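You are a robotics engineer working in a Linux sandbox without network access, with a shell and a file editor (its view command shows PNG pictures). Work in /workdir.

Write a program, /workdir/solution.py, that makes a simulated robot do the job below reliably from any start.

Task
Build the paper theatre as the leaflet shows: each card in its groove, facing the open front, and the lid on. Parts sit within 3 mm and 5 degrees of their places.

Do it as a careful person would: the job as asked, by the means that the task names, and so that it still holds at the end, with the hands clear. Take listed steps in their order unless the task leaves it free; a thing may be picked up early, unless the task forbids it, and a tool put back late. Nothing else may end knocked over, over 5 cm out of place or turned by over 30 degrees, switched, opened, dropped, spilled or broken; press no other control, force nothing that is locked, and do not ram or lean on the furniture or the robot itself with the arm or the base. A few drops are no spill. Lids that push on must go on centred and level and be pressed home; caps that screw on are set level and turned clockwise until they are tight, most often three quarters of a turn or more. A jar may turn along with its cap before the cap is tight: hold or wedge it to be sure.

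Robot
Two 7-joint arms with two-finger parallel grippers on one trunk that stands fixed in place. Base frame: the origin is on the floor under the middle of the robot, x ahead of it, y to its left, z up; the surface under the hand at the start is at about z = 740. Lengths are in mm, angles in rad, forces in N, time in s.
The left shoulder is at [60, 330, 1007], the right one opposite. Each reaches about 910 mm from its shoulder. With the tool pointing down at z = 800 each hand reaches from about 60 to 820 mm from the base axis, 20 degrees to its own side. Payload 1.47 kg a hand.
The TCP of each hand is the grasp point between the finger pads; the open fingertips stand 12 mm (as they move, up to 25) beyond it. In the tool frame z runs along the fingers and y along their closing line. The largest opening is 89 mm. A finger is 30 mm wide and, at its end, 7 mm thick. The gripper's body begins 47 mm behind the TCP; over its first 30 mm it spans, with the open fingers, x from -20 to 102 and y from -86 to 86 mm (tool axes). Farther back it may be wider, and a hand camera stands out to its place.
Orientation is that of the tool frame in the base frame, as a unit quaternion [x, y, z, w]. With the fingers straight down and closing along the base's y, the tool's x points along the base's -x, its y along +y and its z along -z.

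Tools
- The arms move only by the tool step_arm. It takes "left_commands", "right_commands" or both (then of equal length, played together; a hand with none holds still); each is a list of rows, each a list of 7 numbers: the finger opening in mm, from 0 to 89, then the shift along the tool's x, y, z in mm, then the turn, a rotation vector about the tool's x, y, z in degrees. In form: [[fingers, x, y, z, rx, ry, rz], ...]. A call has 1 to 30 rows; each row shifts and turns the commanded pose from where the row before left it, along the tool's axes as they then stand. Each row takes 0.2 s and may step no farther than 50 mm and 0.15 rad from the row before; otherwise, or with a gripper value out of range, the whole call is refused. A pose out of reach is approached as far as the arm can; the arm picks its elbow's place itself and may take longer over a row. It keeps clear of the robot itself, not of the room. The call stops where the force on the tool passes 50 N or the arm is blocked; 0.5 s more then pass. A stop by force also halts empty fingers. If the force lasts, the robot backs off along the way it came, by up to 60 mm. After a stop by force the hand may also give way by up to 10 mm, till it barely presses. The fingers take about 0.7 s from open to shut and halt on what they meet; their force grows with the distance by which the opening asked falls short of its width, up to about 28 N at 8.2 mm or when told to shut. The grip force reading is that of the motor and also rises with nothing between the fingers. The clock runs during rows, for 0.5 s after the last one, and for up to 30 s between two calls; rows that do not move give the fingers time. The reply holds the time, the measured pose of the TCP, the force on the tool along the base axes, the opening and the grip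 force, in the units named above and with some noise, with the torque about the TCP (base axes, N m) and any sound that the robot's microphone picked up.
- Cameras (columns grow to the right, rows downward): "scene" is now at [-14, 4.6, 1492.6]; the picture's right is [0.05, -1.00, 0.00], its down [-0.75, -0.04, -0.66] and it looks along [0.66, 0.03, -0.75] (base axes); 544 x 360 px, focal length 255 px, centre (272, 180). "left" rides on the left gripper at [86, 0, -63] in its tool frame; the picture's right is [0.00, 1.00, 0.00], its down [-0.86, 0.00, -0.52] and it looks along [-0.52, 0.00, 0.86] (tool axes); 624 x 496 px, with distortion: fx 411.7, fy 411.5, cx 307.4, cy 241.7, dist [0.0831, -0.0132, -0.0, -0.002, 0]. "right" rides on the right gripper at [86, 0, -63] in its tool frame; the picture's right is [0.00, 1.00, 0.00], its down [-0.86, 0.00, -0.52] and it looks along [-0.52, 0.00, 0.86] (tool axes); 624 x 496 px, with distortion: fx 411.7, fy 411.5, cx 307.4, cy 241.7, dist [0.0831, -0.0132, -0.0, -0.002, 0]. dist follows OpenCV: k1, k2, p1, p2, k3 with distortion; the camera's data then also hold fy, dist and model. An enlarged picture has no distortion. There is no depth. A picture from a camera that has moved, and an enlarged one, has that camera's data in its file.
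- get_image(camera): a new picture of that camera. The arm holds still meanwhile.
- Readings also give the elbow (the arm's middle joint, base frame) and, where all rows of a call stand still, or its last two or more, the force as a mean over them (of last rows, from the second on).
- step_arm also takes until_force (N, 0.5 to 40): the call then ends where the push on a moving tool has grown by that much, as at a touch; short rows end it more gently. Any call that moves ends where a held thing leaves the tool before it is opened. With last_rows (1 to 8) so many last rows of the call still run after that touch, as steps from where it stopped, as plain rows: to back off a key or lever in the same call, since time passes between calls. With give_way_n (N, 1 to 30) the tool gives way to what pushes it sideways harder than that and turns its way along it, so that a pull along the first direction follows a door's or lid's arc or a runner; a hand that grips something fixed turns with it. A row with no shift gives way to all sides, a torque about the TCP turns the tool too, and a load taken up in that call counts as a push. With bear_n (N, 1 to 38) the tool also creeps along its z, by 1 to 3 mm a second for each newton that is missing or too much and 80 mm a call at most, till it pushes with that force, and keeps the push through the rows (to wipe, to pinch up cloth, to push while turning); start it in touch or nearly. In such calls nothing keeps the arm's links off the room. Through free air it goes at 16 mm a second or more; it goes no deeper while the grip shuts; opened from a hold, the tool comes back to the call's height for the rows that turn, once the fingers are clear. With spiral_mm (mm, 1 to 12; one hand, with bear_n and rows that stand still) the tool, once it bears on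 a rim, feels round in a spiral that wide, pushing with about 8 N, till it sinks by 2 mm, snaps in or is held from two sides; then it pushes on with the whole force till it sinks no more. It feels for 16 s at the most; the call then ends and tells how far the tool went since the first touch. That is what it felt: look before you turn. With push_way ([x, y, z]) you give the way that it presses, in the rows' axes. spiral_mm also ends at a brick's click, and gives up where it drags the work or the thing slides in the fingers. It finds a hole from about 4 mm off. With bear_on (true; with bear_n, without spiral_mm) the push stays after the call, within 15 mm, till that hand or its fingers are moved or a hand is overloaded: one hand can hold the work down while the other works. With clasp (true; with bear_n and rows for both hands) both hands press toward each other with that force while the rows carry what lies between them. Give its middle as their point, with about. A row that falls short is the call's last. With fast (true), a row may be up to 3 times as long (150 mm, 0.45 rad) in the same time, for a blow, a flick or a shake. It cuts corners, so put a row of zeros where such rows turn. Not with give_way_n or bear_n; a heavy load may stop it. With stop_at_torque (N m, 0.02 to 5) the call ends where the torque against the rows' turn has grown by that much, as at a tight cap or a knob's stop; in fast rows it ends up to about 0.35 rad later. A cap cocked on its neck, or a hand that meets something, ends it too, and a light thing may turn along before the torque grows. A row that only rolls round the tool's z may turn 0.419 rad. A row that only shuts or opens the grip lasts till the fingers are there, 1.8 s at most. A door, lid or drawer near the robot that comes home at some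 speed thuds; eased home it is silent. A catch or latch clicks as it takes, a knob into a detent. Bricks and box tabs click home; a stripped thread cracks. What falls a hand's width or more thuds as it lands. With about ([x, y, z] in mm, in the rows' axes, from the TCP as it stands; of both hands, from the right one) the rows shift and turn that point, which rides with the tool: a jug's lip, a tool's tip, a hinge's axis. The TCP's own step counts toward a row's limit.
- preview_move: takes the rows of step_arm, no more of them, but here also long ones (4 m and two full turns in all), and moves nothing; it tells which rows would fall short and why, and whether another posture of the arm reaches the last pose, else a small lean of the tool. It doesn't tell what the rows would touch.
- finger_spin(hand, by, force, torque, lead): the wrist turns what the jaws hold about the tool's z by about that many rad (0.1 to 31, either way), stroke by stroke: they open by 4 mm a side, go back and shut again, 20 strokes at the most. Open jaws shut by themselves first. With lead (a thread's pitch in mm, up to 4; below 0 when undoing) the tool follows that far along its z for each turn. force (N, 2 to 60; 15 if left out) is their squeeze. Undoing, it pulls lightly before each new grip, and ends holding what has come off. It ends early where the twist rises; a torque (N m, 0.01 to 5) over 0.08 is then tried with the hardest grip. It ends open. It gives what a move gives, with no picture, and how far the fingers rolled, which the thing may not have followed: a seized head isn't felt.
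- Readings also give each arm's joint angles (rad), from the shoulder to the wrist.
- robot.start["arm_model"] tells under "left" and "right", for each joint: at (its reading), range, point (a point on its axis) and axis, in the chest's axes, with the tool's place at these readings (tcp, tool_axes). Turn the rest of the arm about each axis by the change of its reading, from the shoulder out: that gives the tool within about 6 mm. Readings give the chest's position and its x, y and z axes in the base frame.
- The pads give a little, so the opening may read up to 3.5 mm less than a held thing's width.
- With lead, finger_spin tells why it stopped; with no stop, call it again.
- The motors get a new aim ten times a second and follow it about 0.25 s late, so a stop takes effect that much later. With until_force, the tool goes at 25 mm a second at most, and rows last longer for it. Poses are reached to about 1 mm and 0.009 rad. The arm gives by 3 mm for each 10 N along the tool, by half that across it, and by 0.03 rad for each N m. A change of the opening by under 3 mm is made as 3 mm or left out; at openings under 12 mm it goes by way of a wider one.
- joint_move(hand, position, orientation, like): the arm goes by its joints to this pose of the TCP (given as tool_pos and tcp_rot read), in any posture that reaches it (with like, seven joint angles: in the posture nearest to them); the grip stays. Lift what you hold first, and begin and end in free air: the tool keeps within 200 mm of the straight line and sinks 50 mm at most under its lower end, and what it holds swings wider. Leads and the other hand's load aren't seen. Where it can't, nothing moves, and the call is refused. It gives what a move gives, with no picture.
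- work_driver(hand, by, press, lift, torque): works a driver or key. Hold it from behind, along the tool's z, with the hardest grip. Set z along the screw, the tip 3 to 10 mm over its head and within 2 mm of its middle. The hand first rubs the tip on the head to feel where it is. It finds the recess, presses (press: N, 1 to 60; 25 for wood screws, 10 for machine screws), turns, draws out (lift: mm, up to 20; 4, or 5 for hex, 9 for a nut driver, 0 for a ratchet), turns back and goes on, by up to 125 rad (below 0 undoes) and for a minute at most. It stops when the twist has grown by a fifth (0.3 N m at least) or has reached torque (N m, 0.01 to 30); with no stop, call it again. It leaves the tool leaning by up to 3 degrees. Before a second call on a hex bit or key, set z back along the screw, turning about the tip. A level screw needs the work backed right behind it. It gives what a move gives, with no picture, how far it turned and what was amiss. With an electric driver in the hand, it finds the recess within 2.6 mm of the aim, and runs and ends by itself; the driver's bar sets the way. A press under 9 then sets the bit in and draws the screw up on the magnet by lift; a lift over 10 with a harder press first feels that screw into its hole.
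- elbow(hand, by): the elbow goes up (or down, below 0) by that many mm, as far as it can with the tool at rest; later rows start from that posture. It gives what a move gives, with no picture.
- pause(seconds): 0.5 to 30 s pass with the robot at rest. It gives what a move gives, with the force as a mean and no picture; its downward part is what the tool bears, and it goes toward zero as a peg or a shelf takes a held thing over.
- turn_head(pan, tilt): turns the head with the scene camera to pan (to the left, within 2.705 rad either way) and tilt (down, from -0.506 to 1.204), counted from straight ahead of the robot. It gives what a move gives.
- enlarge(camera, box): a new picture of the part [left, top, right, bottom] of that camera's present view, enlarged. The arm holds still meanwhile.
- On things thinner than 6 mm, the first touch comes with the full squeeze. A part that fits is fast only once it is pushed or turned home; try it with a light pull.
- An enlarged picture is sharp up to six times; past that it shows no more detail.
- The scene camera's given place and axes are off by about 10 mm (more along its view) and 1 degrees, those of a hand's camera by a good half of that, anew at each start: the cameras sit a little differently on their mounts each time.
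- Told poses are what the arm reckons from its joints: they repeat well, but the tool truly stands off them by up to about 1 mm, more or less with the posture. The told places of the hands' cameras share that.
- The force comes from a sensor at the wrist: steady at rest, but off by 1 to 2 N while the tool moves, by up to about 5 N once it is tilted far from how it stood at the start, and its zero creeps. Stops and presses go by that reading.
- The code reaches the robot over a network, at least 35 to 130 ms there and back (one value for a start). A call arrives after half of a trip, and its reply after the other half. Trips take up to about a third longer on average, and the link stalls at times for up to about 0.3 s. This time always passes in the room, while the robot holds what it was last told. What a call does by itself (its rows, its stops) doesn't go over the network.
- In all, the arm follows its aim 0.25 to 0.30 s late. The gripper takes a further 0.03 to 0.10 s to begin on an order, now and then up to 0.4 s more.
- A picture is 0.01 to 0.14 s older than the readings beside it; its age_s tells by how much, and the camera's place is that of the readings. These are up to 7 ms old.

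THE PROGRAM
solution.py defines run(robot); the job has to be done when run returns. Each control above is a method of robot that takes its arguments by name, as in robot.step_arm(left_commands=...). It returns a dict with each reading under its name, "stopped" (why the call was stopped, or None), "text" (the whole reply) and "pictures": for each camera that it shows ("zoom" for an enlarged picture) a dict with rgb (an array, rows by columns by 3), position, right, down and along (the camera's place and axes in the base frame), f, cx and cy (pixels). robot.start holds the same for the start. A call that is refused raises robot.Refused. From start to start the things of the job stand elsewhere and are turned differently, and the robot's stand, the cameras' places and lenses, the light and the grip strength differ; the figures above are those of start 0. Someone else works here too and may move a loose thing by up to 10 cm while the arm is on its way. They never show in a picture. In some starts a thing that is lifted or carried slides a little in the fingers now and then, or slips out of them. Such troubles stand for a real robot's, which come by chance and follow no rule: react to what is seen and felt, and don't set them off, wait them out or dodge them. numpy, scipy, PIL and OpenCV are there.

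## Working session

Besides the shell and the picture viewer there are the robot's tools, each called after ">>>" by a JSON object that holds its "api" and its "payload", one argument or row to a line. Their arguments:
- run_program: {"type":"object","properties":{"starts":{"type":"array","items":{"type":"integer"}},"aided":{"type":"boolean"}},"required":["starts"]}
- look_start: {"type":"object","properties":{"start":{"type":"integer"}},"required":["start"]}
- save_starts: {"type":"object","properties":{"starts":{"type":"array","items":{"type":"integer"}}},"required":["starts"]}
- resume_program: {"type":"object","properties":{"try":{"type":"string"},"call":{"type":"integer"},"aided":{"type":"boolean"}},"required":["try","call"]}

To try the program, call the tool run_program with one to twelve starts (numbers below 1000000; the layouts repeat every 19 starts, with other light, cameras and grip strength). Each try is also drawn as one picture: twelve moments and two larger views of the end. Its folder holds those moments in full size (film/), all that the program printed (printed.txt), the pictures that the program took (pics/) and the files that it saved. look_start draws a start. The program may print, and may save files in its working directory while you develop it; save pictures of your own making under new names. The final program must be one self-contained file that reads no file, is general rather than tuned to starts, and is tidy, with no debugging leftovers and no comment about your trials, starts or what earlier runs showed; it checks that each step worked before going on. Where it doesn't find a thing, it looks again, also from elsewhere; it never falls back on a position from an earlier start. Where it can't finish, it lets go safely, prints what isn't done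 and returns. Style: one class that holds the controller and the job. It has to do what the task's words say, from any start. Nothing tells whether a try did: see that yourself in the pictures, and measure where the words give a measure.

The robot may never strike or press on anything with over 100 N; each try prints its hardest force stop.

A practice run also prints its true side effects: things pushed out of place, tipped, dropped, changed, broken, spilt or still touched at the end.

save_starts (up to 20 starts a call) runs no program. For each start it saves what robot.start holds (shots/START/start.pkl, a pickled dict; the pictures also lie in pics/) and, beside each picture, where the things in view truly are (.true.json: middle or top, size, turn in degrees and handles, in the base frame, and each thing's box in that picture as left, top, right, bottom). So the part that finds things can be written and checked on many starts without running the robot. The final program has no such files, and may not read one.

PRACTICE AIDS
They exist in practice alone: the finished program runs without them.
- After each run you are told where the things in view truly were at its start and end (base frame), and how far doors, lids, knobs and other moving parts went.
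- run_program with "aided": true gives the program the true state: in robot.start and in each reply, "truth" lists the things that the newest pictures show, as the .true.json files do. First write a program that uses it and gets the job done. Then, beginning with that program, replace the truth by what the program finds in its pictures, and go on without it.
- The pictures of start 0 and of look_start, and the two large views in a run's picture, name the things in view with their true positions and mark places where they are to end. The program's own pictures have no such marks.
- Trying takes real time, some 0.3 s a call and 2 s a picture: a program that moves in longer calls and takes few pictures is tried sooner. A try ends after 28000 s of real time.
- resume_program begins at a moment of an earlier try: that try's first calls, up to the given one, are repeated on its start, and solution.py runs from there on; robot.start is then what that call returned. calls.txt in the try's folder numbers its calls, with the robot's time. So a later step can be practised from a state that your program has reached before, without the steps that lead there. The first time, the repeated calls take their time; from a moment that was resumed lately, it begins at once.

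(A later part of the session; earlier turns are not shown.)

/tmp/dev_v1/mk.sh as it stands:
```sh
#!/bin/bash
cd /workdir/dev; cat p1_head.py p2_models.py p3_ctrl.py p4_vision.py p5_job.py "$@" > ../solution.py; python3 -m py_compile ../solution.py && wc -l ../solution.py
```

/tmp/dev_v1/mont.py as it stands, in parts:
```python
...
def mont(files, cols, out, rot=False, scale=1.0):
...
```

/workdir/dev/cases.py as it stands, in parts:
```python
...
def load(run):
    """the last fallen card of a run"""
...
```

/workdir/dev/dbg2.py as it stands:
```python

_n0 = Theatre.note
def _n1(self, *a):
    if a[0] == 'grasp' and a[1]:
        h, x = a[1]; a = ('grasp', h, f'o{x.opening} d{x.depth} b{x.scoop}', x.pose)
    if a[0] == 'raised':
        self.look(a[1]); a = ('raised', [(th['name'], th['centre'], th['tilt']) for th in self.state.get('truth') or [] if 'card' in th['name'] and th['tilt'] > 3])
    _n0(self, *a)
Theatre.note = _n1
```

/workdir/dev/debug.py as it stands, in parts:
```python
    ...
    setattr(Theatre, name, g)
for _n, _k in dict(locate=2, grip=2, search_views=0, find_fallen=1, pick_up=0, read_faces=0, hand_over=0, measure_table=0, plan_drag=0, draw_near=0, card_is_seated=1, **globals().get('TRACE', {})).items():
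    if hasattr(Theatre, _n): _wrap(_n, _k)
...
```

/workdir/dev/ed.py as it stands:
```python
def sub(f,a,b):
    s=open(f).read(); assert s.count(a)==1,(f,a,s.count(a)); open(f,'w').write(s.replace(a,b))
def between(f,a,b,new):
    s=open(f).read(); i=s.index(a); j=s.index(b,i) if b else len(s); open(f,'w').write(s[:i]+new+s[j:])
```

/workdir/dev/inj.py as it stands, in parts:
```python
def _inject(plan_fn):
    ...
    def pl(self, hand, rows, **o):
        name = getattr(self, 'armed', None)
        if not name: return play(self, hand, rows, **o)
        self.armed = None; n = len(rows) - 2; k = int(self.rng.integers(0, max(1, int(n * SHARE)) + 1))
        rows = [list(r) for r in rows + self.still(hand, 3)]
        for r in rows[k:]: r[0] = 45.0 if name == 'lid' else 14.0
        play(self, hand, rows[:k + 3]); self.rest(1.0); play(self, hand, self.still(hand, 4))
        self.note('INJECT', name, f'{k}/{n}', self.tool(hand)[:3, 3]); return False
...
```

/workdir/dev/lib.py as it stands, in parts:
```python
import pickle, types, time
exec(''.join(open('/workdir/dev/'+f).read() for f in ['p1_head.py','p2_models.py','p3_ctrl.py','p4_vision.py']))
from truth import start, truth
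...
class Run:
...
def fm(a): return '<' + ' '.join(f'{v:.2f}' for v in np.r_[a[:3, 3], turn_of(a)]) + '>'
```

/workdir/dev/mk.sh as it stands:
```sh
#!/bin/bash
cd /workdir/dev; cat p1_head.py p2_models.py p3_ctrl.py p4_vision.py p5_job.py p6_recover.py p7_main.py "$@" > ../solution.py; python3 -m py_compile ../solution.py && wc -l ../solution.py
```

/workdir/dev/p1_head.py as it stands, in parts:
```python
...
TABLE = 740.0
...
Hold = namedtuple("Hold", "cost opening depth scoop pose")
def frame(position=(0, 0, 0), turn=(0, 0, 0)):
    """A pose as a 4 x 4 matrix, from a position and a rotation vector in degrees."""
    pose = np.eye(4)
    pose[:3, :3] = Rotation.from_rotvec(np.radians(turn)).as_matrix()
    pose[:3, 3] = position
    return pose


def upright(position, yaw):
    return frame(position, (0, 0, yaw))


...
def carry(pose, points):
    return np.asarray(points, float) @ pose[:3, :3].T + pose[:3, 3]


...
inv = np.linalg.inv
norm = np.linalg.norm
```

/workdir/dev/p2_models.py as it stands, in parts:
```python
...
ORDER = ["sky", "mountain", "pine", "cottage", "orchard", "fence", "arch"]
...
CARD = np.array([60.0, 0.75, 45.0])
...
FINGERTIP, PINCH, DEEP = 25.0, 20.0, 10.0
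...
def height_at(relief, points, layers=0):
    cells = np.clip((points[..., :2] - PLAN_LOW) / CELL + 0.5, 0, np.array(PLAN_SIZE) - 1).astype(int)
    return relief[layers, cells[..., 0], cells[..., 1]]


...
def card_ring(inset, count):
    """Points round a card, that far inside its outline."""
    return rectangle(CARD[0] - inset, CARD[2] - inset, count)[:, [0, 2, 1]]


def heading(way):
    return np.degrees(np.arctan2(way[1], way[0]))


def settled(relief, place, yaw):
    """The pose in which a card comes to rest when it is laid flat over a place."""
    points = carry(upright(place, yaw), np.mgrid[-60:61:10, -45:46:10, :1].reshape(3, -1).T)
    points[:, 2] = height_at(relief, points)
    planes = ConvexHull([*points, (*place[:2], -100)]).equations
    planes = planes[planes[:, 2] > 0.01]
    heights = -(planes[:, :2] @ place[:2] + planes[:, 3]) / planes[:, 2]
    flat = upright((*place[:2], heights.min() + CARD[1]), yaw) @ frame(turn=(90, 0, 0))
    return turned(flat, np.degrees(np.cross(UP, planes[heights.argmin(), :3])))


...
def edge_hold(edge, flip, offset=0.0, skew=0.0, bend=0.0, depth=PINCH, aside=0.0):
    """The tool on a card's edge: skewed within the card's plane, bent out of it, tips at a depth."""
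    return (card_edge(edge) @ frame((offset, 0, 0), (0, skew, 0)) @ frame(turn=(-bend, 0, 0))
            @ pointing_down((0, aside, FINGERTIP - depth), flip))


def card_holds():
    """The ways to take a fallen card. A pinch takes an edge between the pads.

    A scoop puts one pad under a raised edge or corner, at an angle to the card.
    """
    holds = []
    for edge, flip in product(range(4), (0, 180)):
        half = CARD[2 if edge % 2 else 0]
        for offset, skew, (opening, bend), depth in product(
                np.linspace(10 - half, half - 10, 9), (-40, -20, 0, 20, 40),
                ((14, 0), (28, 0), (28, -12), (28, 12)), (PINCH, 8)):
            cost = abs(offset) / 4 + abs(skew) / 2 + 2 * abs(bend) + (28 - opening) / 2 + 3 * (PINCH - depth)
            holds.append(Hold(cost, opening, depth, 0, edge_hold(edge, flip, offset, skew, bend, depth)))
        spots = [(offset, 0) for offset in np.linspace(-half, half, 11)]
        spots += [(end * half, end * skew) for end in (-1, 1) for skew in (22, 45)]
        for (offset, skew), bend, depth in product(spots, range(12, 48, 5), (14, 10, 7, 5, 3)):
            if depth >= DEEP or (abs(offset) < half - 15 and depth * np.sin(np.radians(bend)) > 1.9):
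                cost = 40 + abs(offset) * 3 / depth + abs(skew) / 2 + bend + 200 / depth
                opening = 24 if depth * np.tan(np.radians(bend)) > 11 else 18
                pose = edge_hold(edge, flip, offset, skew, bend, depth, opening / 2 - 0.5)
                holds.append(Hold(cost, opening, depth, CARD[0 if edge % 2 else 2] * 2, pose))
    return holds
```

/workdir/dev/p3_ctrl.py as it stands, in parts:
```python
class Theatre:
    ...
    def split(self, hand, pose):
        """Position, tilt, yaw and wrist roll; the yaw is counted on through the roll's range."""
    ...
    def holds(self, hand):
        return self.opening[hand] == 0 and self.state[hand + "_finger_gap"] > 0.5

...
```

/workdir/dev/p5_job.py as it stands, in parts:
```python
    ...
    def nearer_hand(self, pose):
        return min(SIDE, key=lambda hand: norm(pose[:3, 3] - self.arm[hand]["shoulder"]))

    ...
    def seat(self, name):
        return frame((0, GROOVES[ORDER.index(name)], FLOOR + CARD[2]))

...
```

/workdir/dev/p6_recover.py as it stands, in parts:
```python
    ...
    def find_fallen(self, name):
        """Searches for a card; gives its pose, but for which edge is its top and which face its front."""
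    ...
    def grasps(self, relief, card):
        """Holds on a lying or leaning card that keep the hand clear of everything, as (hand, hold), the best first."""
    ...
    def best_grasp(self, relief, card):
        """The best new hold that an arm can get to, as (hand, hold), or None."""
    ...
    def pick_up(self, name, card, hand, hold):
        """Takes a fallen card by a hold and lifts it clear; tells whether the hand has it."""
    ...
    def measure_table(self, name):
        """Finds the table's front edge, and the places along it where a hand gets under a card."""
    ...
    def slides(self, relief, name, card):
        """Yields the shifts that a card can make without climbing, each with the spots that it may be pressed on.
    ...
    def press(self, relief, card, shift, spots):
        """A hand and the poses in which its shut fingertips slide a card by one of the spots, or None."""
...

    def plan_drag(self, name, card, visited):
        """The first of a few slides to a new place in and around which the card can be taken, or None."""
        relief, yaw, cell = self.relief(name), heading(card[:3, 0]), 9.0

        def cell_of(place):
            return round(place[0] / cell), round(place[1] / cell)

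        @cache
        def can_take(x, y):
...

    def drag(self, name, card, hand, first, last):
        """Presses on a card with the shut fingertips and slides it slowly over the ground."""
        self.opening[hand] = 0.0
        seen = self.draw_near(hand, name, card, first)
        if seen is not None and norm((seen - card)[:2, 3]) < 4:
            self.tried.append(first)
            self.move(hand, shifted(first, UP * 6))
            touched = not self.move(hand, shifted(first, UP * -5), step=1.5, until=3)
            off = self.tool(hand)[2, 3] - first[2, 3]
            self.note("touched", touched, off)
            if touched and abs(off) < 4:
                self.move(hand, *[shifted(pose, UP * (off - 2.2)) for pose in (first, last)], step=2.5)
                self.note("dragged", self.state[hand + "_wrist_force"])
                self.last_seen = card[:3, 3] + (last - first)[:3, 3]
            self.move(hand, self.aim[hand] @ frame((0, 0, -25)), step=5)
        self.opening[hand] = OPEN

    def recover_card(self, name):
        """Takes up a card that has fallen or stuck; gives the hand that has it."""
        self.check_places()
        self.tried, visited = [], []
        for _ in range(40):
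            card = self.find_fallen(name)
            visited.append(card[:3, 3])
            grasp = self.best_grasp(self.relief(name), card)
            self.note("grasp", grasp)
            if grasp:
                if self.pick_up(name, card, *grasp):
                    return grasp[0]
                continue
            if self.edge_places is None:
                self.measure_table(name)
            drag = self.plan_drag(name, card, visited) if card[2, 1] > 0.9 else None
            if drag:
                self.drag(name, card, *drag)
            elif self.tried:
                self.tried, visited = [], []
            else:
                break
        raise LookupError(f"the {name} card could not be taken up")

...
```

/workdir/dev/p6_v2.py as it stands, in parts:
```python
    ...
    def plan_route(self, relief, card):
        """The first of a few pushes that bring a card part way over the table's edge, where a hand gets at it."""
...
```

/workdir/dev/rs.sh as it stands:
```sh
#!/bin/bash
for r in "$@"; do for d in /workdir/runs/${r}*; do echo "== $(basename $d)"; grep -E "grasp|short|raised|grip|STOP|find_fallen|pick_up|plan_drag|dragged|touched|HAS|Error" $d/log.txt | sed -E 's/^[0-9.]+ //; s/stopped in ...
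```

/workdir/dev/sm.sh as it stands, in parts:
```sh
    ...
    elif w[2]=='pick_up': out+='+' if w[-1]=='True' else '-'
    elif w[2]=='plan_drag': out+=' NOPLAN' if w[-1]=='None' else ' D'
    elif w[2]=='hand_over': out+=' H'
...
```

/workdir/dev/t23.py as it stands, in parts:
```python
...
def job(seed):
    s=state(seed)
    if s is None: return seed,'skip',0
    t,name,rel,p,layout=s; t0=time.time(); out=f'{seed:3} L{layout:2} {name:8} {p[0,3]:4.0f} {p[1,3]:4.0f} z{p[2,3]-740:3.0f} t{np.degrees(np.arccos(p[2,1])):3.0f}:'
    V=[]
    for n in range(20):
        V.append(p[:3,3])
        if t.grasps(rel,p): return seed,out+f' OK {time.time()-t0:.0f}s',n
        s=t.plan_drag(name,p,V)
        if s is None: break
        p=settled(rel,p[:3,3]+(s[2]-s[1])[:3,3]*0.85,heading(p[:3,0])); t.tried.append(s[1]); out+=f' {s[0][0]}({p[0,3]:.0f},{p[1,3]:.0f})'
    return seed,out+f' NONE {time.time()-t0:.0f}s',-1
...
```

```bash
cd /workdir/dev; python3 - <<'E'
from ed import *
f='p6_recover.py'
between(f,'    def slides(self','    def press(self','''    def slides(self, relief, name, card):
        """Yields the shifts that a card can make without climbing, each with the spots that it may be pressed on.

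        Such a spot is the middle of the solid sky, or lies on a card's border over level ground.
        """
        middle, yaw, ring = card[:3, 3], heading(card[:3, 0]), card_ring(0, 15)
        spots = carry(card, [(0, 0, 0), *card_ring(4, 5)])
        ground = height_at(relief, spots)
        for turn in np.arange(0, 360, 22.5):
            moves = np.arange(0, 125, 6.0)[:, None] * upright(0, yaw + turn)[:3, 0]
            level = (spots[:, 2] - ground < 3) & (np.abs(height_at(relief, spots + moves[:, None]) - ground) < 1.5)
            level[:, 0] = name == "sky"
            level = np.logical_and.accumulate(level)
            on_table = carry(inv(self.table), middle + moves)
            reach = norm((middle + moves - self.arm[self.nearer_hand(card)]["shoulder"])[:, :2], axis=1)
            free = level.any(1) & (on_table[:, 0] > 12) & (on_table[:, 1] < 630) & (reach < max(reach[0], 800))
            under = height_at(relief, carry(card, ring) + moves[:, None])
            for i in range(1, np.argmin([*free[1:], False]) + 1):
                if (steps := under[i] > under[i - 1] + 3.5).any():
                    before = settled(relief, middle + moves[i - 2], yaw) if i > 2 else card
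                    if (under[i] > carry(before, ring)[:, 2] + 2)[steps].any():
                        break
                if i > 1:
                    yield moves[i], spots[level[i]]

''')
E
time python3 t23.py 77 98 91 121 7 126 89 112 28
```

```text
 91 L13 sky       713 -349 z 19 t  0: r(753,-356) r(778,-317) r(794,-291) r(796,-281) OK 47s
  7 L17 sky       772 -266 z  5 t  5: r(788,-240) r(772,-266) r(788,-240) r(772,-266) r(788,-240) r(797,-246) r(837,-238) r(817,-242) r(803,-263) r(837,-240) r(820,-325) r(805,-250) r(825,-350) r(792,-401) r(808,-316) r(847,-257) r(817,-251) r(827,-253) r(849,-239) r(823,-256) NONE 286s
 89 L16 fence     735 -123 z  7 t  0: r(743,-130) l(736,-138) l(743,-145) l(736,-152) r(743,-159) r(742,-93) r(742,-83) l(734,-64) OK 14s
112 L 3 sky       741 -252 z  5 t  5: r(748,-217) r(745,-202) r(748,-187) r(711,-132) r(707,-112) r(727,-12) r(670,73) l(719,145) r(673,154) l(729,143) r(720,156) l(714,147) l(614,127) l(574,135) l(559,138) l(624,151) l(614,153) l(606,140) l(671,153) l(661,155) NONE 57s
{-1: 2, 0: 0, 1: 1, 2: 4, 3: 0, 4: 1, 5: 0, 6: 0, 7: 0}
real	5m10.208s
user	7m34.300s
sys	0m1.164s
```

```bash
cd /workdir/dev; python3 - <<'E'
from ed import *
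f='p6_recover.py'
between(f,'    def plan_drag(self','    def drag(self','''    def plan_route(self, relief, name, card, visited):
        """The ends of a few slides that lead to a new place in and around which the card can be taken."""
        yaw, cell = heading(card[:3, 0]), 9.0

        def cell_of(place):
            return round(place[0] / cell), round(place[1] / cell)

        @cache
        def can_take(x, y):
            pose = settled(relief, cell * np.array([x, y, 0]), yaw)
            rim = carry(pose, card_ring(0, 9))
            return ((rim[:, 2] - height_at(relief, rim) > 5).sum() > 2
                    and (rim[:, 2].max() > TABLE + 4 or np.abs(self.edge_places - cell * y).min() < 30)
                    and len(self.grasps(relief, pose)) > 1)

        queue, seen = [(0.0, 0, [], None)], set(map(cell_of, visited))
        best, budget = (0, []), 6000
        while queue and budget > 0 and best[0] < 5:
            _, _, route, slide = heappop(queue)
            budget -= 10 if best[0] else 1
            if len(route) == 1 and not self.press(relief, card, *slide):
                continue
            pose = settled(relief, route[-1], yaw) if route else card
            x, y = cell_of(pose[:3, 3])
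            if route and can_take(x, y):
                around = sum(can_take(x + i, y + j) for i, j in ((0, 0), (1, 0), (-1, 0), (0, 1), (0, -1)))
                best = max(best, (around, route), key=lambda result: result[0])
            for shift, spots in self.slides(relief, name, pose):
                end = pose[:3, 3] + shift
                if cell_of(end) not in seen:
                    seen.add(cell_of(end))
                    rest = np.hypot(end[0] - self.table[0, 3], np.abs(self.edge_places - end[1]).min()) / 90
                    cost = len(route) + norm(shift) / 1000 + (rest if height_at(relief, end) <= TABLE else 0)
                    heappush(queue, (cost, len(seen), [*route, end], (shift, spots)))
        return best[1]

    def next_stroke(self, relief, name, card, route):
        """The stroke that brings a card farthest along a route, which loses the stages passed; or None."""
        slides = list(self.slides(relief, name, card))
        for stage in reversed(range(len(route))):
            way = (route[stage] - card[:3, 3])[:2]
            if norm(way) < 8:
                break
            for shift, spots in sorted(slides, key=lambda slide: norm(slide[0][:2] - way))[:3]:
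                if norm(shift[:2] - way) < min(0.4 * norm(way), 20) and (stroke := self.press(relief, card, shift, spots)):
                    del route[:stage]
                    return stroke
        return None

''')
between(f,'        self.tried, visited = [], []\n        for _ in range(40):','        raise LookupError(f"the {name} card could not be taken up")','''        self.tried, visited, route = [], [], []
        for _ in range(50):
            card = self.find_fallen(name)
            visited.append(card[:3, 3])
            grasp = self.best_grasp(self.relief(name), card)
            self.note("grasp", grasp)
            if grasp:
                if self.pick_up(name, card, *grasp):
                    return grasp[0]
                continue
            if self.edge_places is None:
                self.measure_table(name)
            relief = self.relief(name)
            stroke = self.next_stroke(relief, name, card, route)
            if not stroke:
                route = self.plan_route(relief, name, card, visited)
                stroke = self.next_stroke(relief, name, card, route)
            if stroke:
                self.drag(name, card, *stroke)
            elif self.tried:
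                self.tried, visited = [], []
            else:
                break
''')
f='t23.py'
sub(f,'    V=[]\n','    V=[]; route=[]\n')
sub(f,'s=t.plan_drag(name,p,V)','''s=t.next_stroke(rel,name,p,route)
        if s is None: route=t.plan_route(rel,name,p,V); s=t.next_stroke(rel,name,p,route); out+=' |' ''')
sub(f,'range(20)','range(40)')
sub('debug.py','plan_drag=0','plan_route=0, next_stroke=0')
sub('sm.sh',"elif w[2]=='plan_drag': out+=' NOPLAN' if w[-1]=='None' else ' D'","elif w[2]=='plan_route': out+=f' plan{l.count(chr(91))-1}'\n    elif w[2]=='touched': out+=' D' if w[3]=='True' and abs(float(w[4]))<4 else ' d?'")
E
sed -i 's/plan_drag/plan_route/' rs.sh; time python3 t23.py 77 98 91 121 7 126 89 112 28 42 49 56 70 84 119 81
```

```text
 91 L13 sky       713 -349 z 19 t  0: | r(753,-356) r(758,-326) | r(750,-332) OK 17s
  7 L17 sky       772 -266 z  5 t  5: | NONE 13s
 89 L16 fence     735 -123 z  7 t  0: | l(736,-149) | l(735,-77) l(734,-67) | NONE 7s
112 L 3 sky       741 -252 z  5 t  5: | r(748,-217) | r(745,-202) | r(748,-187) r(706,-123) | r(700,-93) | r(719,7) r(663,91) l(573,73) l(561,56) | l(557,76) | l(562,101) | l(557,126) | l(591,149) l(606,152) | l(564,124) | l(602,149) | l(617,152) | l(615,142) | l(575,150) | l(605,144) | l(639,122) l(681,150) l(701,154) | l(636,141) l(626,139) l(571,150) | l(606,157) | l(615,163) r(654,222) l(656,232) OK 51s
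 28 L12 sky       771 -189 z  5 t  5: | r(765,-271) r(765,-281) | r(741,-301) r(675,-296) r(666,-299) | r(664,-320) | r(649,-324) r(553,-317) r(462,-271) OK 41s
 56 L 6 sky       779 -295 z  4 t  4: | r(768,-277) | r(772,-303) | r(793,-274) | r(773,-358) r(769,-373) OK 39s
 84 L12 sky       770 -184 z  5 t  5: | r(770,-270) r(770,-286) r(683,-285) r(673,-285) | r(673,-316) | r(663,-316) | r(653,-320) r(551,-319) l(552,-274) | r(552,-258) OK 21s
119 L 8 sky       763 -326 z  4 t  4: | r(773,-266) | r(769,-291) r(760,-297) | r(746,-383) | r(745,-393) | r(720,-411) r(654,-400) r(644,-402) | r(634,-420) r(533,-403) r(446,-349) OK 65s
 81 L 1 orchard   419  399 z  4 t  4: | l(334,456) l(278,541) l(231,572) OK 1s
{-1: 2, 0: 0, 1: 5, 2: 2, 3: 2, 4: 0, 5: 1, 6: 0, 7: 0}
real	2m47.751s
user	4m43.122s
sys	0m1.209s
```

```bash
cd /workdir/dev; python3 - <<'E'
from ed import *
f='p6_recover.py'
sub(f,'''            if norm(way) < 8:
                break
''','')
sub('p2_models.py','''np.mgrid[-60:61:10, -45:46:10, :1]''','''np.mgrid[-56:56:13j, -41:41:10j, :1]''')
E
time python3 t23.py 77 98 91 121 7 126 89 112 28 42 49 56 70 84 119 81 | cut -c1-330
```

```text
 91 L13 sky       713 -349 z 13 t  9: | r(716,-359) | NONE 44s
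  7 L17 sky       772 -266 z  5 t  5: | r(754,-356) r(751,-371) r(651,-391) r(552,-412) r(522,-418) r(421,-399) r(401,-395) r(344,-310) r(324,-211) r(307,-185) r(286,-85) r(282,-65) r(261,35) l(281,135) l(276,160) r(255,260) l(259,280) l(278,380) l(282,400) l(262,500) l(259,515) l(224,565) OK 14s
126 L 5 sky       889 -269 z  5 t  4: | NONE 0s
112 L 3 sky       741 -252 z  5 t  5: | r(748,-217) | r(745,-202) r(748,-187) r(705,-124) l(739,-73) r(743,-53) | l(749,-44) | l(728,-58) OK 82s
 28 L12 sky       771 -189 z  5 t  5: | r(765,-271) r(765,-281) | r(757,-288) r(674,-315) r(660,-320) | r(568,-350) r(466,-342) r(436,-340) | r(334,-333) r(302,-236) r(285,-216) r(293,-115) r(261,-18) r(251,11) l(259,113) r(266,215) r(269,245) r(276,347) l(278,367) r(246,464) l(253,566) l(223,568) OK 30s
 49 L 0 sky       777 -345 z  5 t  4: | r(776,-417) r(776,-427) r(700,-457) r(686,-463) r(640,-462) r(625,-462) r(531,-421) r(485,-374) r(470,-373) OK 12s
 56 L 6 sky       779 -295 z  4 t  5: | r(790,-365) r(792,-376) r(701,-390) r(666,-411) | r(583,-461) r(484,-437) r(459,-441) r(360,-417) r(340,-412) l(325,-316) r(310,-215) r(305,-185) r(289,-84) r(279,-67) r(263,34) l(247,135) l(244,160) r(268,259) r(273,279) l(257,380) l(254,400) l(278,499) l(241,560) OK 20s
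 84 L12 sky       770 -184 z  4 t  5: | r(770,-265) r(770,-275) | r(763,-283) r(692,-312) r(678,-317) r(576,-317) r(561,-317) l(530,-242) r(464,-214) OK 36s
119 L 8 sky       763 -326 z  4 t  5: | r(750,-402) r(651,-425) r(635,-437) r(534,-421) r(433,-404) r(408,-400) r(400,-406) l(313,-352) r(290,-253) l(272,-228) r(249,-129) r(265,-28) r(259,-3) r(276,98) l(279,118) r(256,217) r(251,237) l(268,338) l(271,358) l(288,458) l(290,473) l(231,556) OK 19s
 81 L 1 orchard   419  399 z  4 t  5: | l(334,456) l(278,541) l(231,572) OK 1s
{-1: 2, 0: 1, 1: 2, 2: 3, 3: 1, 4: 0, 5: 0, 6: 0, 7: 0}
real	2m31.774s
user	4m46.773s
sys	0m1.091s
```

```bash
cd /workdir/dev; cat x16.py | head -20; grep -E "DROP" ../runs/015_start101/log.txt | cut -c1-170; ls ../runs | head -40 | tr '\n' ' '; python3 -c "
import pickle; v=pickle.load(open('/workdir/runs/015_start101/views.pkl','rb')); print(len(v), v[-1]['place'].keys())"
```

```text
def _run(robot):
    t = resumed(robot, '014_start101', 22)
    for hh in SIDE: t.unfold(hh)
    t.look('scene')
    known = {}
    def upd():
        for th in t.state.get('truth') or []: known[th['name'].split()[0]] = th
    upd(); t.note({k: v['centre'][:2] for k, v in known.items()})
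    def drag(h, name, at, way, length, force, step, op=0.0, lean=0, roll=0):
        c = np.array(known[name]['centre'][:2], float); y0 = known[name]['yaw']; d = np.array([np.cos(np.radians(way)), np.sin(np.radians(way)), 0])
        p = c + at * d[:2]
        touch(t, h, p[0], p[1], 180 + roll, op, force, (0, -lean, 0)); z = t.tool(h)[2, 3]
        slide(t, h, d * length, force, step, 1); up(t, h); t.look(h); upd()
        t.note('DRAG', name, at, way, length, 'F', force, 'step', step, 'op', op, 'lean', lean, 'z', z - 765, '->', np.array(known[name]['centre'][:2]) - c, known[name]['yaw'] - y0)
    known.setdefault('sky', dict(centre=[283, -421], yaw=-90))
    h = 'right'
    drag(h, 'sky', 0, 0, 50, 8, 2.5); drag(h, 'sky', 0, 0, 10, 8, 2.5); drag(h, 'sky', 0, -90, 50, 8, 2.5);  drag(h, 'sky', 0, 90, 50, 5, 2.5); drag(h, 'sky', 0, -90, 50, 12, 4); drag(h, 'sky', 0, 45, 50, 8, 2.5, 0.0, 15)
    drag(h, 'cottage', 0, 180, 50, 8, 2.5); drag(h, 'cottage', 0, 90, 50, 8, 2.5); drag(h, 'fence', 0, 90, 50, 8, 2.5)
    t.park(h); h = 'left'
002_start0 003_start0 004_start5 005_start5 006_start3 007_start14 007_start7 008_start19 008_start20 008_start21 008_start22 008_start23 008_start24 008_start25 008_start27 008_start28 009_start3 010_start3 011_start3 012_start3 013_start3 014_start100 014_start101 014_start102 014_start103 014_start104 014_start105 015_start101 016_start101 017_start101 018_start102 019_start101 020_start101 021_start101 022_start101 023_start101 024_start101 025_start110 025_start111 025_start112 33 dict_keys(['case'])
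```

```bash
cd /workdir/dev; sed -i 's/k = int(self.rng.integers(0, max(1, int(n \* SHARE)) + 1))/k = int(self.rng.integers(int(n * (LOW if name != "lid" else 0)), max(1, int(n * SHARE)) + 1))/' inj.py; cat > x14.py <<'E'
LOW, SHARE = 0.4, 1.0
_inject(lambda rng: [str(n) for n in rng.choice(ORDER, 2, replace=False)] + ['lid'])
E
./mk.sh debug.py dbg2.py inj.py x14.py
```

```text
1719 ../solution.py
```

>>> {"api": "run_program", "payload": {
  "starts": [168,169,170,171,172,173,174,175],
  "aided": true
}}

```text
start 168: the program ran to its end; ended at 885 s after 411 calls; force stops 0; side effects: none; picture: runs/050_start168/film.png
truly, at the start (base frame, mm): theatre case middle [649.0, 115.0, 791.0], turned 148.0 degrees; sky card middle [719.0, -261.0, 791.0], turned -92.0 degrees; mountain card middle [566.0, 311.0, 791.0], turned -91.0 degrees; pine card middle [648.0, 450.0, 791.0], turned -91.0 degrees; cottage card middle [624.0, -263.0, 791.0], turned -92.0 degrees; orchard card middle [493.0, 452.0, 791.0], turned -91.0 degrees; fence card middle [673.0, -124.0, 791.0], turned -92.0 degrees; arch card middle [724.0, 309.0, 791.0], turned -91.0 degrees; theatre lid middle [529.0, -130.0, 763.0], turned -92.0 degrees; paper theatre parts board middle [607.0, -187.0, 749.0], turned -92.0 degrees; paper theatre parts board middle [608.0, 380.0, 749.0], turned -91.0 degrees
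truly, at the end (base frame, mm): theatre case middle [440.0, 53.0, 791.0], turned -90.0 degrees; sky card middle [482.0, 52.0, 797.0], turned -90.0 degrees; mountain card middle [467.0, 52.0, 797.0], turned -90.0 degrees; pine card middle [453.0, 53.0, 797.0], turned -90.0 degrees; cottage card middle [438.0, 52.0, 797.0], turned -90.0 degrees; orchard card middle [422.0, 53.0, 797.0], turned -90.0 degrees; fence card middle [408.0, 53.0, 797.0], turned -90.0 degrees; arch card middle [393.0, 53.0, 797.0], turned -90.0 degrees; theatre lid middle [493.0, -168.0, 763.0], turned 98.0 degrees; paper theatre parts board middle [608.0, 380.0, 749.0], turned -91.0 degrees; paper theatre parts board middle [604.0, -187.0, 749.0], turned -92.0 degrees
Trying again, as the mountain slipped out of the fingers.
Trying again, as the orchard slipped out of the fingers.
Trying again, as the lid slipped out of the fingers.
Given up, as the lid was not found. Not in place: lid.

start 169: the program ran to its end; ended at 2458 s after 1010 calls; force stops 0; side effects: none; picture: runs/050_start169/film.png
truly, at the start (base frame, mm): theatre case middle [626.0, 99.0, 791.0], turned 125.0 degrees; sky card middle [708.0, -260.0, 791.0], turned -92.0 degrees; mountain card middle [564.0, 303.0, 791.0], turned -88.0 degrees; pine card middle [640.0, 445.0, 791.0], turned -88.0 degrees; cottage card middle [613.0, -262.0, 791.0], turned -92.0 degrees; orchard card middle [485.0, 441.0, 791.0], turned -88.0 degrees; fence card middle [662.0, -124.0, 791.0], turned -92.0 degrees; arch card middle [722.0, 307.0, 791.0], turned -88.0 degrees; theatre lid middle [518.0, -130.0, 763.0], turned -92.0 degrees; paper theatre parts board middle [597.0, -187.0, 749.0], turned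 -92.0 degrees; paper theatre parts board middle [603.0, 374.0, 749.0], turned -88.0 degrees
truly, at the end (base frame, mm): theatre case middle [441.0, 50.0, 791.0], turned -89.0 degrees; sky card middle [484.0, 51.0, 797.0], turned -89.0 degrees; mountain card middle [468.0, 50.0, 797.0], turned -89.0 degrees; pine card middle [453.0, 51.0, 797.0], turned -89.0 degrees; cottage card middle [438.0, 50.0, 797.0], turned -89.0 degrees; orchard card middle [423.0, 50.0, 797.0], turned -89.0 degrees; fence card middle [715.0, -31.0, 745.0], turned -156.0 degrees; arch card middle [727.0, 308.0, 791.0], turned -87.0 degrees; theatre lid middle [513.0, -142.0, 763.0], turned -92.0 degrees; paper theatre parts board middle [607.0, 373.0, 749.0], turned -87.0 degrees; paper theatre parts board middle [596.0, -187.0, 749.0], turned -92.0 degrees
Trying again, as the orchard slipped out of the fingers.
Trying again, as the fence slipped out of the fingers.
Given up, as the fence card could not be taken up. Not in place: fence, arch, lid.

start 170: the program ran to its end; ended at 646 s after 320 calls; force stops 0; side effects: none; picture: runs/050_start170/film.png
truly, at the start (base frame, mm): theatre case middle [621.0, 55.0, 791.0], turned 66.0 degrees; sky card middle [686.0, -332.0, 791.0], turned -104.0 degrees; mountain card middle [577.0, 270.0, 791.0], turned -90.0 degrees; pine card middle [657.0, 410.0, 791.0], turned -90.0 degrees; cottage card middle [593.0, -314.0, 791.0], turned -104.0 degrees; orchard card middle [502.0, 410.0, 791.0], turned -90.0 degrees; fence card middle [671.0, -189.0, 791.0], turned -104.0 degrees; arch card middle [735.0, 270.0, 791.0], turned -90.0 degrees; theatre lid middle [529.0, -164.0, 763.0], turned -104.0 degrees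; paper theatre parts board middle [593.0, -237.0, 749.0], turned -104.0 degrees
truly, at the end (base frame, mm): theatre case middle [448.0, 14.0, 791.0], turned -82.0 degrees; sky card middle [489.0, 20.0, 797.0], turned -82.0 degrees; mountain card middle [474.0, 18.0, 797.0], turned -82.0 degrees; pine card middle [459.0, 16.0, 797.0], turned -82.0 degrees; cottage card middle [445.0, 13.0, 797.0], turned -82.0 degrees; orchard card middle [430.0, 12.0, 797.0], turned -82.0 degrees; fence card middle [415.0, 10.0, 797.0], turned -82.0 degrees; arch card middle [401.0, 8.0, 797.0], turned -82.0 degrees; theatre lid middle [449.0, 14.0, 852.0], turned -82.0 degrees; paper theatre parts board middle [618.0, 340.0, 749.0], turned -90.0 degrees; paper theatre parts board middle [593.0, -236.0, 749.0], turned -104.0 degrees
Trying again, as the mountain slipped out of the fingers.
Trying again, as the pine slipped out of the fingers.
Trying again, as the lid slipped out of the fingers.
The theatre is built.

start 171: the program ran to its end; ended at 587 s after 291 calls; force stops 0; side effects: none; picture: runs/050_start171/film.png
truly, at the start (base frame, mm): theatre case middle [691.0, 50.0, 791.0], turned -29.0 degrees; sky card middle [714.0, -336.0, 791.0], turned -97.0 degrees; mountain card middle [607.0, 251.0, 791.0], turned -97.0 degrees; pine card middle [704.0, 380.0, 791.0], turned -97.0 degrees; cottage card middle [619.0, -330.0, 791.0], turned -97.0 degrees; orchard card middle [550.0, 399.0, 791.0], turned -97.0 degrees; fence card middle [680.0, -196.0, 791.0], turned -97.0 degrees; arch card middle [764.0, 231.0, 791.0], turned -97.0 degrees; theatre lid middle [536.0, -189.0, 763.0], turned -97.0 degrees
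truly, at the end (base frame, mm): theatre case middle [451.0, 28.0, 791.0], turned -90.0 degrees; sky card middle [494.0, 28.0, 797.0], turned -90.0 degrees; mountain card middle [479.0, 28.0, 797.0], turned -90.0 degrees; pine card middle [463.0, 28.0, 797.0], turned -90.0 degrees; cottage card middle [448.0, 29.0, 797.0], turned -90.0 degrees; orchard card middle [434.0, 28.0, 797.0], turned -90.0 degrees; fence card middle [418.0, 28.0, 797.0], turned -89.0 degrees; arch card middle [404.0, 28.0, 797.0], turned -90.0 degrees; theatre lid middle [452.0, 28.0, 852.0], turned -90.0 degrees; paper theatre parts board middle [657.0, 315.0, 749.0], turned -97.0 degrees; paper theatre parts board middle [609.0, -253.0, 749.0], turned -97.0 degrees
Trying again, as the pine slipped out of the fingers.
Trying again, as the fence slipped out of the fingers.
Trying again, as the lid slipped out of the fingers.
The theatre is built.

start 172: the program ran to its end; ended at 959 s after 430 calls; force stops 0; side effects: none; picture: runs/050_start172/film.png
truly, at the start (base frame, mm): theatre case middle [598.0, 101.0, 791.0], turned -139.0 degrees; sky card middle [670.0, -292.0, 791.0], turned -90.0 degrees; mountain card middle [576.0, 284.0, 791.0], turned -84.0 degrees; pine card middle [642.0, 431.0, 791.0], turned -84.0 degrees; cottage card middle [575.0, -296.0, 791.0], turned -90.0 degrees; orchard card middle [488.0, 416.0, 791.0], turned -84.0 degrees; fence card middle [621.0, -157.0, 791.0], turned -90.0 degrees; arch card middle [734.0, 299.0, 791.0], turned -84.0 degrees; theatre lid middle [477.0, -166.0, 763.0], turned -90.0 degrees; paper theatre parts board middle [557.0, -221.0, 749.0], turned -90.0 degrees
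truly, at the end (base frame, mm): theatre case middle [449.0, 30.0, 791.0], turned -90.0 degrees; pine card middle [462.0, 31.0, 797.0], turned -90.0 degrees; cottage card middle [446.0, 31.0, 797.0], turned -90.0 degrees; orchard card middle [431.0, 30.0, 797.0], turned -90.0 degrees; fence card middle [417.0, 31.0, 797.0], turned -90.0 degrees; arch card middle [401.0, 31.0, 797.0], turned -90.0 degrees; theatre lid middle [450.0, 30.0, 852.0], turned -90.0 degrees; paper theatre parts board middle [611.0, 358.0, 749.0], turned -84.0 degrees; paper theatre parts board middle [557.0, -221.0, 749.0], turned -90.0 degrees
Trying again, as the pine slipped out of the fingers.
Trying again, as the arch slipped out of the fingers.
Trying again, as the lid slipped out of the fingers.
The theatre is built.

start 173: the program ran to its end; ended at 637 s after 254 calls; force stops 0; side effects: none; picture: runs/050_start173/film.png
truly, at the start (base frame, mm): theatre case middle [648.0, 136.0, 791.0], turned -84.0 degrees; sky card middle [747.0, -169.0, 791.0], turned -81.0 degrees; mountain card middle [609.0, 393.0, 791.0], turned -83.0 degrees; pine card middle [672.0, 542.0, 791.0], turned -83.0 degrees; cottage card middle [654.0, -188.0, 791.0], turned -81.0 degrees; orchard card middle [518.0, 524.0, 791.0], turned -83.0 degrees; fence card middle [678.0, -43.0, 791.0], turned -81.0 degrees; arch card middle [766.0, 412.0, 791.0], turned -83.0 degrees; theatre lid middle [550.0, -82.0, 763.0], turned -173.0 degrees
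truly, at the end (base frame, mm): theatre case middle [402.0, 79.0, 791.0], turned -91.0 degrees; sky card middle [443.0, 79.0, 797.0], turned -91.0 degrees; mountain card middle [428.0, 79.0, 797.0], turned -91.0 degrees; pine card middle [414.0, 79.0, 797.0], turned -90.0 degrees; cottage card middle [478.0, 78.0, 796.0], turned 179.0 degrees; orchard card middle [518.0, 524.0, 791.0], turned -83.0 degrees; fence card middle [688.0, -42.0, 791.0], turned -80.0 degrees; arch card middle [767.0, 412.0, 791.0], turned -83.0 degrees; theatre lid middle [560.0, -85.0, 763.0], turned -172.0 degrees; paper theatre parts board middle [642.0, 468.0, 749.0], turned -83.0 degrees
Trying again, as the sky slipped out of the fingers.
Trying again, as the cottage slipped out of the fingers.
Given up, as the cottage card could not be taken up. Not in place: cottage, orchard, fence, arch, lid.

start 174: the program ran to its end; ended at 615 s after 303 calls; force stops 0; side effects: none; picture: runs/050_start174/film.png
truly, at the start (base frame, mm): theatre case middle [615.0, 78.0, 791.0], turned -67.0 degrees; sky card middle [676.0, -262.0, 791.0], turned -92.0 degrees; mountain card middle [579.0, 294.0, 791.0], turned -88.0 degrees; pine card middle [654.0, 437.0, 791.0], turned -88.0 degrees; cottage card middle [581.0, -263.0, 791.0], turned -92.0 degrees; orchard card middle [499.0, 431.0, 791.0], turned -88.0 degrees; fence card middle [631.0, -125.0, 791.0], turned -92.0 degrees; arch card middle [737.0, 300.0, 791.0], turned -88.0 degrees; theatre lid middle [487.0, -129.0, 763.0], turned -92.0 degrees; paper theatre parts board middle [618.0, 366.0, 749.0], turned -88.0 degrees
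truly, at the end (base frame, mm): theatre case middle [449.0, 60.0, 791.0], turned -90.0 degrees; sky card middle [491.0, 60.0, 797.0], turned -90.0 degrees; mountain card middle [476.0, 60.0, 797.0], turned -90.0 degrees; pine card middle [461.0, 59.0, 797.0], turned -90.0 degrees; cottage card middle [446.0, 60.0, 797.0], turned -89.0 degrees; orchard card middle [431.0, 60.0, 797.0], turned -90.0 degrees; fence card middle [416.0, 60.0, 797.0], turned -90.0 degrees; arch card middle [402.0, 60.0, 797.0], turned -90.0 degrees; theatre lid middle [450.0, 60.0, 852.0], turned -90.0 degrees; paper theatre parts board middle [618.0, 366.0, 749.0], turned -88.0 degrees; paper theatre parts board middle [565.0, -188.0, 749.0], turned -92.0 degrees
Trying again, as the pine slipped out of the fingers.
Trying again, as the cottage slipped out of the fingers.
Trying again, as the lid slipped out of the fingers.
The theatre is built.

start 175: the program ran to its end; ended at 1013 s after 453 calls; force stops 0; side effects: none; picture: runs/050_start175/film.png
truly, at the start (base frame, mm): theatre case middle [640.0, 72.0, 791.0], turned 116.0 degrees; sky card middle [693.0, -284.0, 791.0], turned -97.0 degrees; mountain card middle [571.0, 312.0, 791.0], turned -92.0 degrees; pine card middle [657.0, 449.0, 791.0], turned -92.0 degrees; cottage card middle [598.0, -277.0, 791.0], turned -97.0 degrees; orchard card middle [502.0, 456.0, 791.0], turned -92.0 degrees; fence card middle [660.0, -144.0, 791.0], turned -97.0 degrees; arch card middle [729.0, 306.0, 791.0], turned -92.0 degrees; theatre lid middle [516.0, -136.0, 763.0], turned -97.0 degrees; paper theatre parts board middle [589.0, -200.0, 749.0], turned -97.0 degrees
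truly, at the end (base frame, mm): theatre case middle [450.0, 62.0, 791.0], turned -90.0 degrees; sky card middle [492.0, 62.0, 797.0], turned -90.0 degrees; mountain card middle [478.0, 62.0, 797.0], turned -90.0 degrees; pine card middle [462.0, 62.0, 797.0], turned -91.0 degrees; cottage card middle [447.0, 62.0, 797.0], turned -90.0 degrees; orchard card middle [432.0, 62.0, 797.0], turned -90.0 degrees; fence card middle [418.0, 62.0, 797.0], turned -91.0 degrees; arch card middle [402.0, 63.0, 797.0], turned -91.0 degrees; theatre lid middle [466.0, -140.0, 763.0], turned 82.0 degrees; paper theatre parts board middle [616.0, 381.0, 749.0], turned -92.0 degrees; paper theatre parts board middle [589.0, -200.0, 749.0], turned -97.0 degrees
Trying again, as the fence slipped out of the fingers.
Trying again, as the arch slipped out of the fingers.
Trying again, as the lid slipped out of the fingers.
Given up, as the lid was not found. Not in place: lid.
```

```bash
cd /workdir/dev; ./sm.sh 050 | cut -c1-400
```

```text
050_start168:
  #79 mountain 10/12: (473,61,120) ld20.0p+ seated.
  #164 orchard 12/15: (326,249,1) plan3 D D D D ld14s+ H seated.
  #342 lid 7/12: on:0.03 lid?0.32,0.00 lid?0.37,0.00 lid?0.22,0.47 lid?0.20,0.45 lid?0.19,0.41 lid?0.07,0.39 lid?0.08,0.60 lid?0.10,0.99 lid?0.10,0.47
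050_start169:
  #133 orchard 7/14: (410,285,1) plan2 D plan4 D D D D D ld3s- (301,514,-3) plan0 plan1 D ld10s+ seated.
  #326 fence 6/12: (572,9,10) plan3 D D D D D plan0 plan3 D D D D D plan0 plan2 D D D plan2 D D plan0 plan3 D D D D plan1 D D D plan0 plan1 D D D D D plan0 plan1 D D D D D plan0 plan3 D ld3s- (585,-10,11) D D D plan2 D plan3 D D plan4 D D D plan2 D
050_start170:
  #77 mountain 6/11: (517,146,46) ld20.0p+ seated.
  #126 pine 12/15: (424,156,4) plan1 D ld3s+ seated.
  #289 lid 1/12: on:0.10 lid?1.00,1.00 on:1.00
050_start171:
  #94 pine 7/15: (610,248,49) ld20.0p+ seated.
  #189 fence 10/13: (462,19,117) ld20.0p+ seated.
  #259 lid 1/13: on:0.07 lid?1.00,1.00 on:1.00
050_start172:
  #96 pine 14/16: (470,36,120) ld20.0p+ seated.
  #211 arch 12/15: (316,71,1) plan5 D D D D D D D D ld14s+ H seated.
  #398 lid 5/12: on:0.03 lid?1.00,1.00 on:1.00
050_start173: (703,-176,19) plan3 D plan3 D plan2 D plan2 D plan2 D rd10s+ H H seated.
  #240 cottage 9/14: (477,78,56) plan0
050_start174:
  #94 pine 7/15: (529,290,13) ld10s+ H seated.
  #156 cottage 10/13: (399,-68,11) rd10s+ seated.
  #270 lid 6/12: on:0.09 lid?0.93,0.96 on:1.00
050_start175:
  #151 fence 12/12: (419,60,121) ld20.0p+ seated.
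  #202 arch 13/15: (317,110,1) plan5 D D D D D D D ld5s+ H H seated.
  #384 lid 8/13: on:0.03 lid?0.35,0.00 lid?0.38,0.16 lid?0.19,0.38 lid?0.18,0.48 lid?0.10,0.29 lid?0.13,0.90 lid?0.11,0.45 lid?0.13,0.97 lid?0.10,0.44
```

```bash
cd /workdir/dev; python3 - <<'E'
from lib import *
ims=[]
def add(run,i):
    R=Run(run); v=R(i if i>=0 else len(R.log)+i); ims.append(cv2.putText(cv2.resize(np.ascontiguousarray(v['rgb'][:,:,::-1]),(624,496)),f'{run} {i}',(5,30),0,1,(0,255,0),2))
for run in ('050_start168','050_start175'):
    for i in (-27,-26): add(run,i)
for i in (-5,-4): add('050_start173',i)
for i in (-3,-2): add('050_start169',i)
mont(ims,4,'m.png',scale=0.6)
E
tail -8 ../runs/050_start173/log.txt | cut -c1-200
```

```text
630.5 #253 refined [0.96 1.00 0.88 0.66] [<-0.31 -0.06 0.12 0.05 0.05 -0.02> <-0.14 -0.89 0.05 -0.03 -0.09 -0.03> <-6.71 2.52 0.01 -0.00 -0.00 -0.14> <0.56 0.34 -0.01 0.03 0.06 0.17>]
630.5 #253 find_fallen cottage -> <477.25 78.48 796.28 78.85 51.93 -52.82>
630.5 #253   true [478.00 78.00 796.00] 179.00 90 found [477.25 78.48 796.28] -0.72 67.36
630.5 #253 grasp None
630.5 #253 next_stroke -> None
630.5 #253 plan_route -> []
630.5 #253 next_stroke -> None
real 602
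```

View /workdir/dev/m.png

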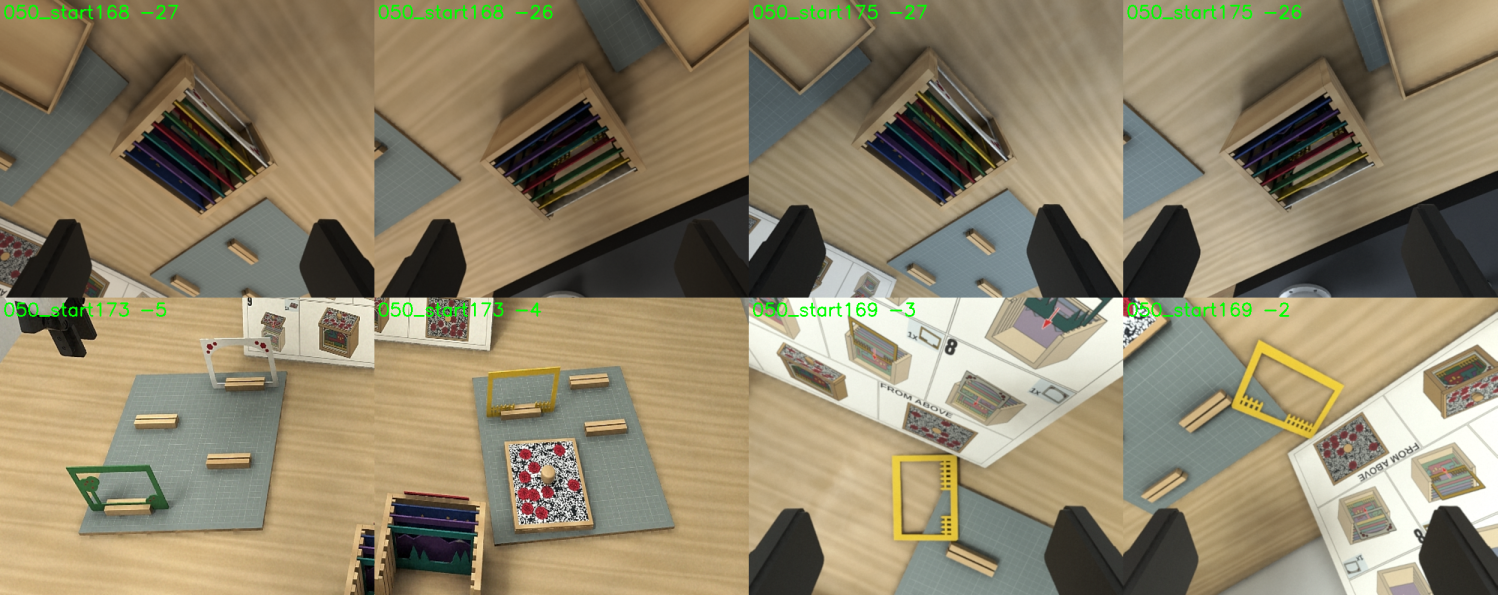

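```bash
cd /workdir/dev; python3 - <<'E'
import re,numpy as np
L=open('/workdir/runs/050_start169/log.txt').read().splitlines()
i=[k for k,l in enumerate(L) if 'INJECT fence' in l][0]; out=''
for l in L[i:]:
    w=l.split()
    if len(w)<4: continue
    if w[2]=='true': out+=f'\n{w[1]} at {w[3][1:-3]},{w[4][:-3]},{w[5][:-4]} y{w[6][:-3]}'
    if w[2]=='plan_route': out+=' plan '+' '.join(f'({float(a):.0f},{float(b):.0f})' for a,b in re.findall(r'\[(-?[\d.]+) (-?[\d.]+) [\d.]+\]',l))
    if w[2]=='next_stroke' and '<' in l:
        a,b=[np.array(x.split()[:3],float) for x in re.findall(r'<([^>]*)>',l)]; out+=f' {w[4][1]}@{a[0]:.0f},{a[1]:.0f} by {(b-a)[0]:.0f},{(b-a)[1]:.0f}'
    if w[2]=='dragged': out+=' N'+w[5][:-2]
print('\n'.join(out.splitlines()[:32]))
E
```

```text
#339 at 572,8,750 y-153 plan (584,5) (573,-0) (576,-42) l@607,63 by 11,-4 N2.9
#352 at 572,7,750 y-154 r@615,48 by 11,-4 N2.4
#367 at 573,7,750 y-154 r@622,33 by 11,-4 N2.0
#382 at 573,7,750 y-154 r@629,18 by 11,-4 N2.1
#397 at 573,7,750 y-154 r@636,3 by 11,-4 N0.5
#414 at 573,7,750 y-154 plan 
#421 at 573,7,750 y-154 plan (590,2) (573,-6) (575,-41) l@609,62 by 17,-6 N2.7
#434 at 574,6,750 y-155 r@617,46 by 17,-6 N0.4
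#449 at 574,6,750 y-155 r@624,31 by 17,-6 N0.8
#464 at 574,6,750 y-155 r@630,16 by 17,-6 N1.2
#481 at 574,6,750 y-155 r@638,1 by 17,-6 N0.7
#496 at 574,6,750 y-155 plan 
#503 at 574,6,750 y-155 plan (582,-1) (584,-43) r@611,60 by 9,-8 N1.3
#518 at 575,4,750 y-156 r@618,43 by 9,-8 N2.4
#532 at 574,4,750 y-156 r@624,27 by 11,-4 N2.1
#546 at 575,4,750 y-156 plan (596,15) (696,-24) l@638,-2 by 22,10 N1.4
#560 at 575,4,750 y-156 l@631,13 by 22,10 N1.1
#574 at 575,5,750 y-156 plan 
#581 at 575,5,750 y-156 plan (604,7) (615,2) (577,-15) l@638,-2 by 42,1 N0.8
#595 at 575,5,750 y-156 l@599,62 by 42,1 N2.4
#608 at 591,1,750 y-156 l@614,59 by -16,-18 N4.7
#622 at 586,-8,750 y-155 r@622,46 by -8,-9 N2.2
#635 at 580,-8,750 y-157 plan (588,-15) r@624,29 by 8,-8 N3.0
#649 at 579,-8,750 y-158 r@630,14 by 8,-8 N3.5
#663 at 579,-8,750 y-158 r@643,-17 by 8,-9 N2.1
#677 at 579,-8,750 y-158 plan 
#684 at 579,-8,750 y-158 plan (595,-15) r@618,43 by 17,-7 N2.0
#698 at 580,-9,750 y-158 r@625,27 by 17,-7 N2.1
#712 at 580,-9,750 y-159 r@631,12 by 16,-7 N2.1
#726 at 580,-9,750 y-159 r@637,-4 by 16,-7 N2.0
#740 at 581,-9,750 y-159 r@643,-19 by 16,-7 N0.5
```

```bash
cd /workdir/dev; python3 - <<'E'
from ed import *
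f='p2_models.py'
between(f,'        for offset, skew, (opening, bend), depth in product(','        spots = [(offset, 0)','''        jaws = [(*jaw, depth) for jaw in ((14, 0), (28, 0), (28, -12), (28, 12)) for depth in (PINCH, 8)]
        for offset, skew, (opening, bend, depth) in product(
                np.linspace(10 - half, half - 10, 9), (-40, -20, 0, 20, 40), jaws + [(14, -20, 6), (14, 20, 6)]):
            cost = abs(offset) / 4 + abs(skew) / 2 + 2 * abs(bend) + (28 - opening) / 2 + 3 * (PINCH - depth)
            holds.append(Hold(cost, opening, depth, 0, edge_hold(edge, flip, offset, skew, bend, depth)))
''')
E
cat > t27.py <<'E'
from cases import *
R=Run('050_start173'); R(len(R.log)-3); t=R.t; t.waiting=ORDER[3:]; t.table=upright((205,0,TABLE),0); p=frame((477.25,78.48,796.28),(78.85,51.93,-52.82))
for n in ORDER[:3]: t.models["case"]["boxes"].append(carry(t.seat(n), [-CARD, CARD]))
G=t.grasps(t.relief('cottage'),p); print(len(G), fm(t.place['case']))
for h,x in G[:4]: print(h,x.opening,x.depth,x.scoop,fm(p@x.pose))
E
python3 t27.py; ./mk.sh debug.py dbg2.py; grep -E "locate case|carry" ../runs/050_start173/log.txt | cut -c1-120 | awk 'NR%4==0' | head -12
```

```text
46 <401.05 79.27 740.20 -0.05 -0.07 -90.58>
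left 14 6 0 <453.28 78.79 870.64 126.60 125.23 2.84>
left 14 6 0 <453.28 78.79 870.64 -125.28 126.65 -2.96>
left 14 6 0 <453.38 87.54 870.63 126.60 125.23 2.84>
left 14 6 0 <453.38 87.54 870.63 -125.28 126.65 -2.96>
1694 ../solution.py
```

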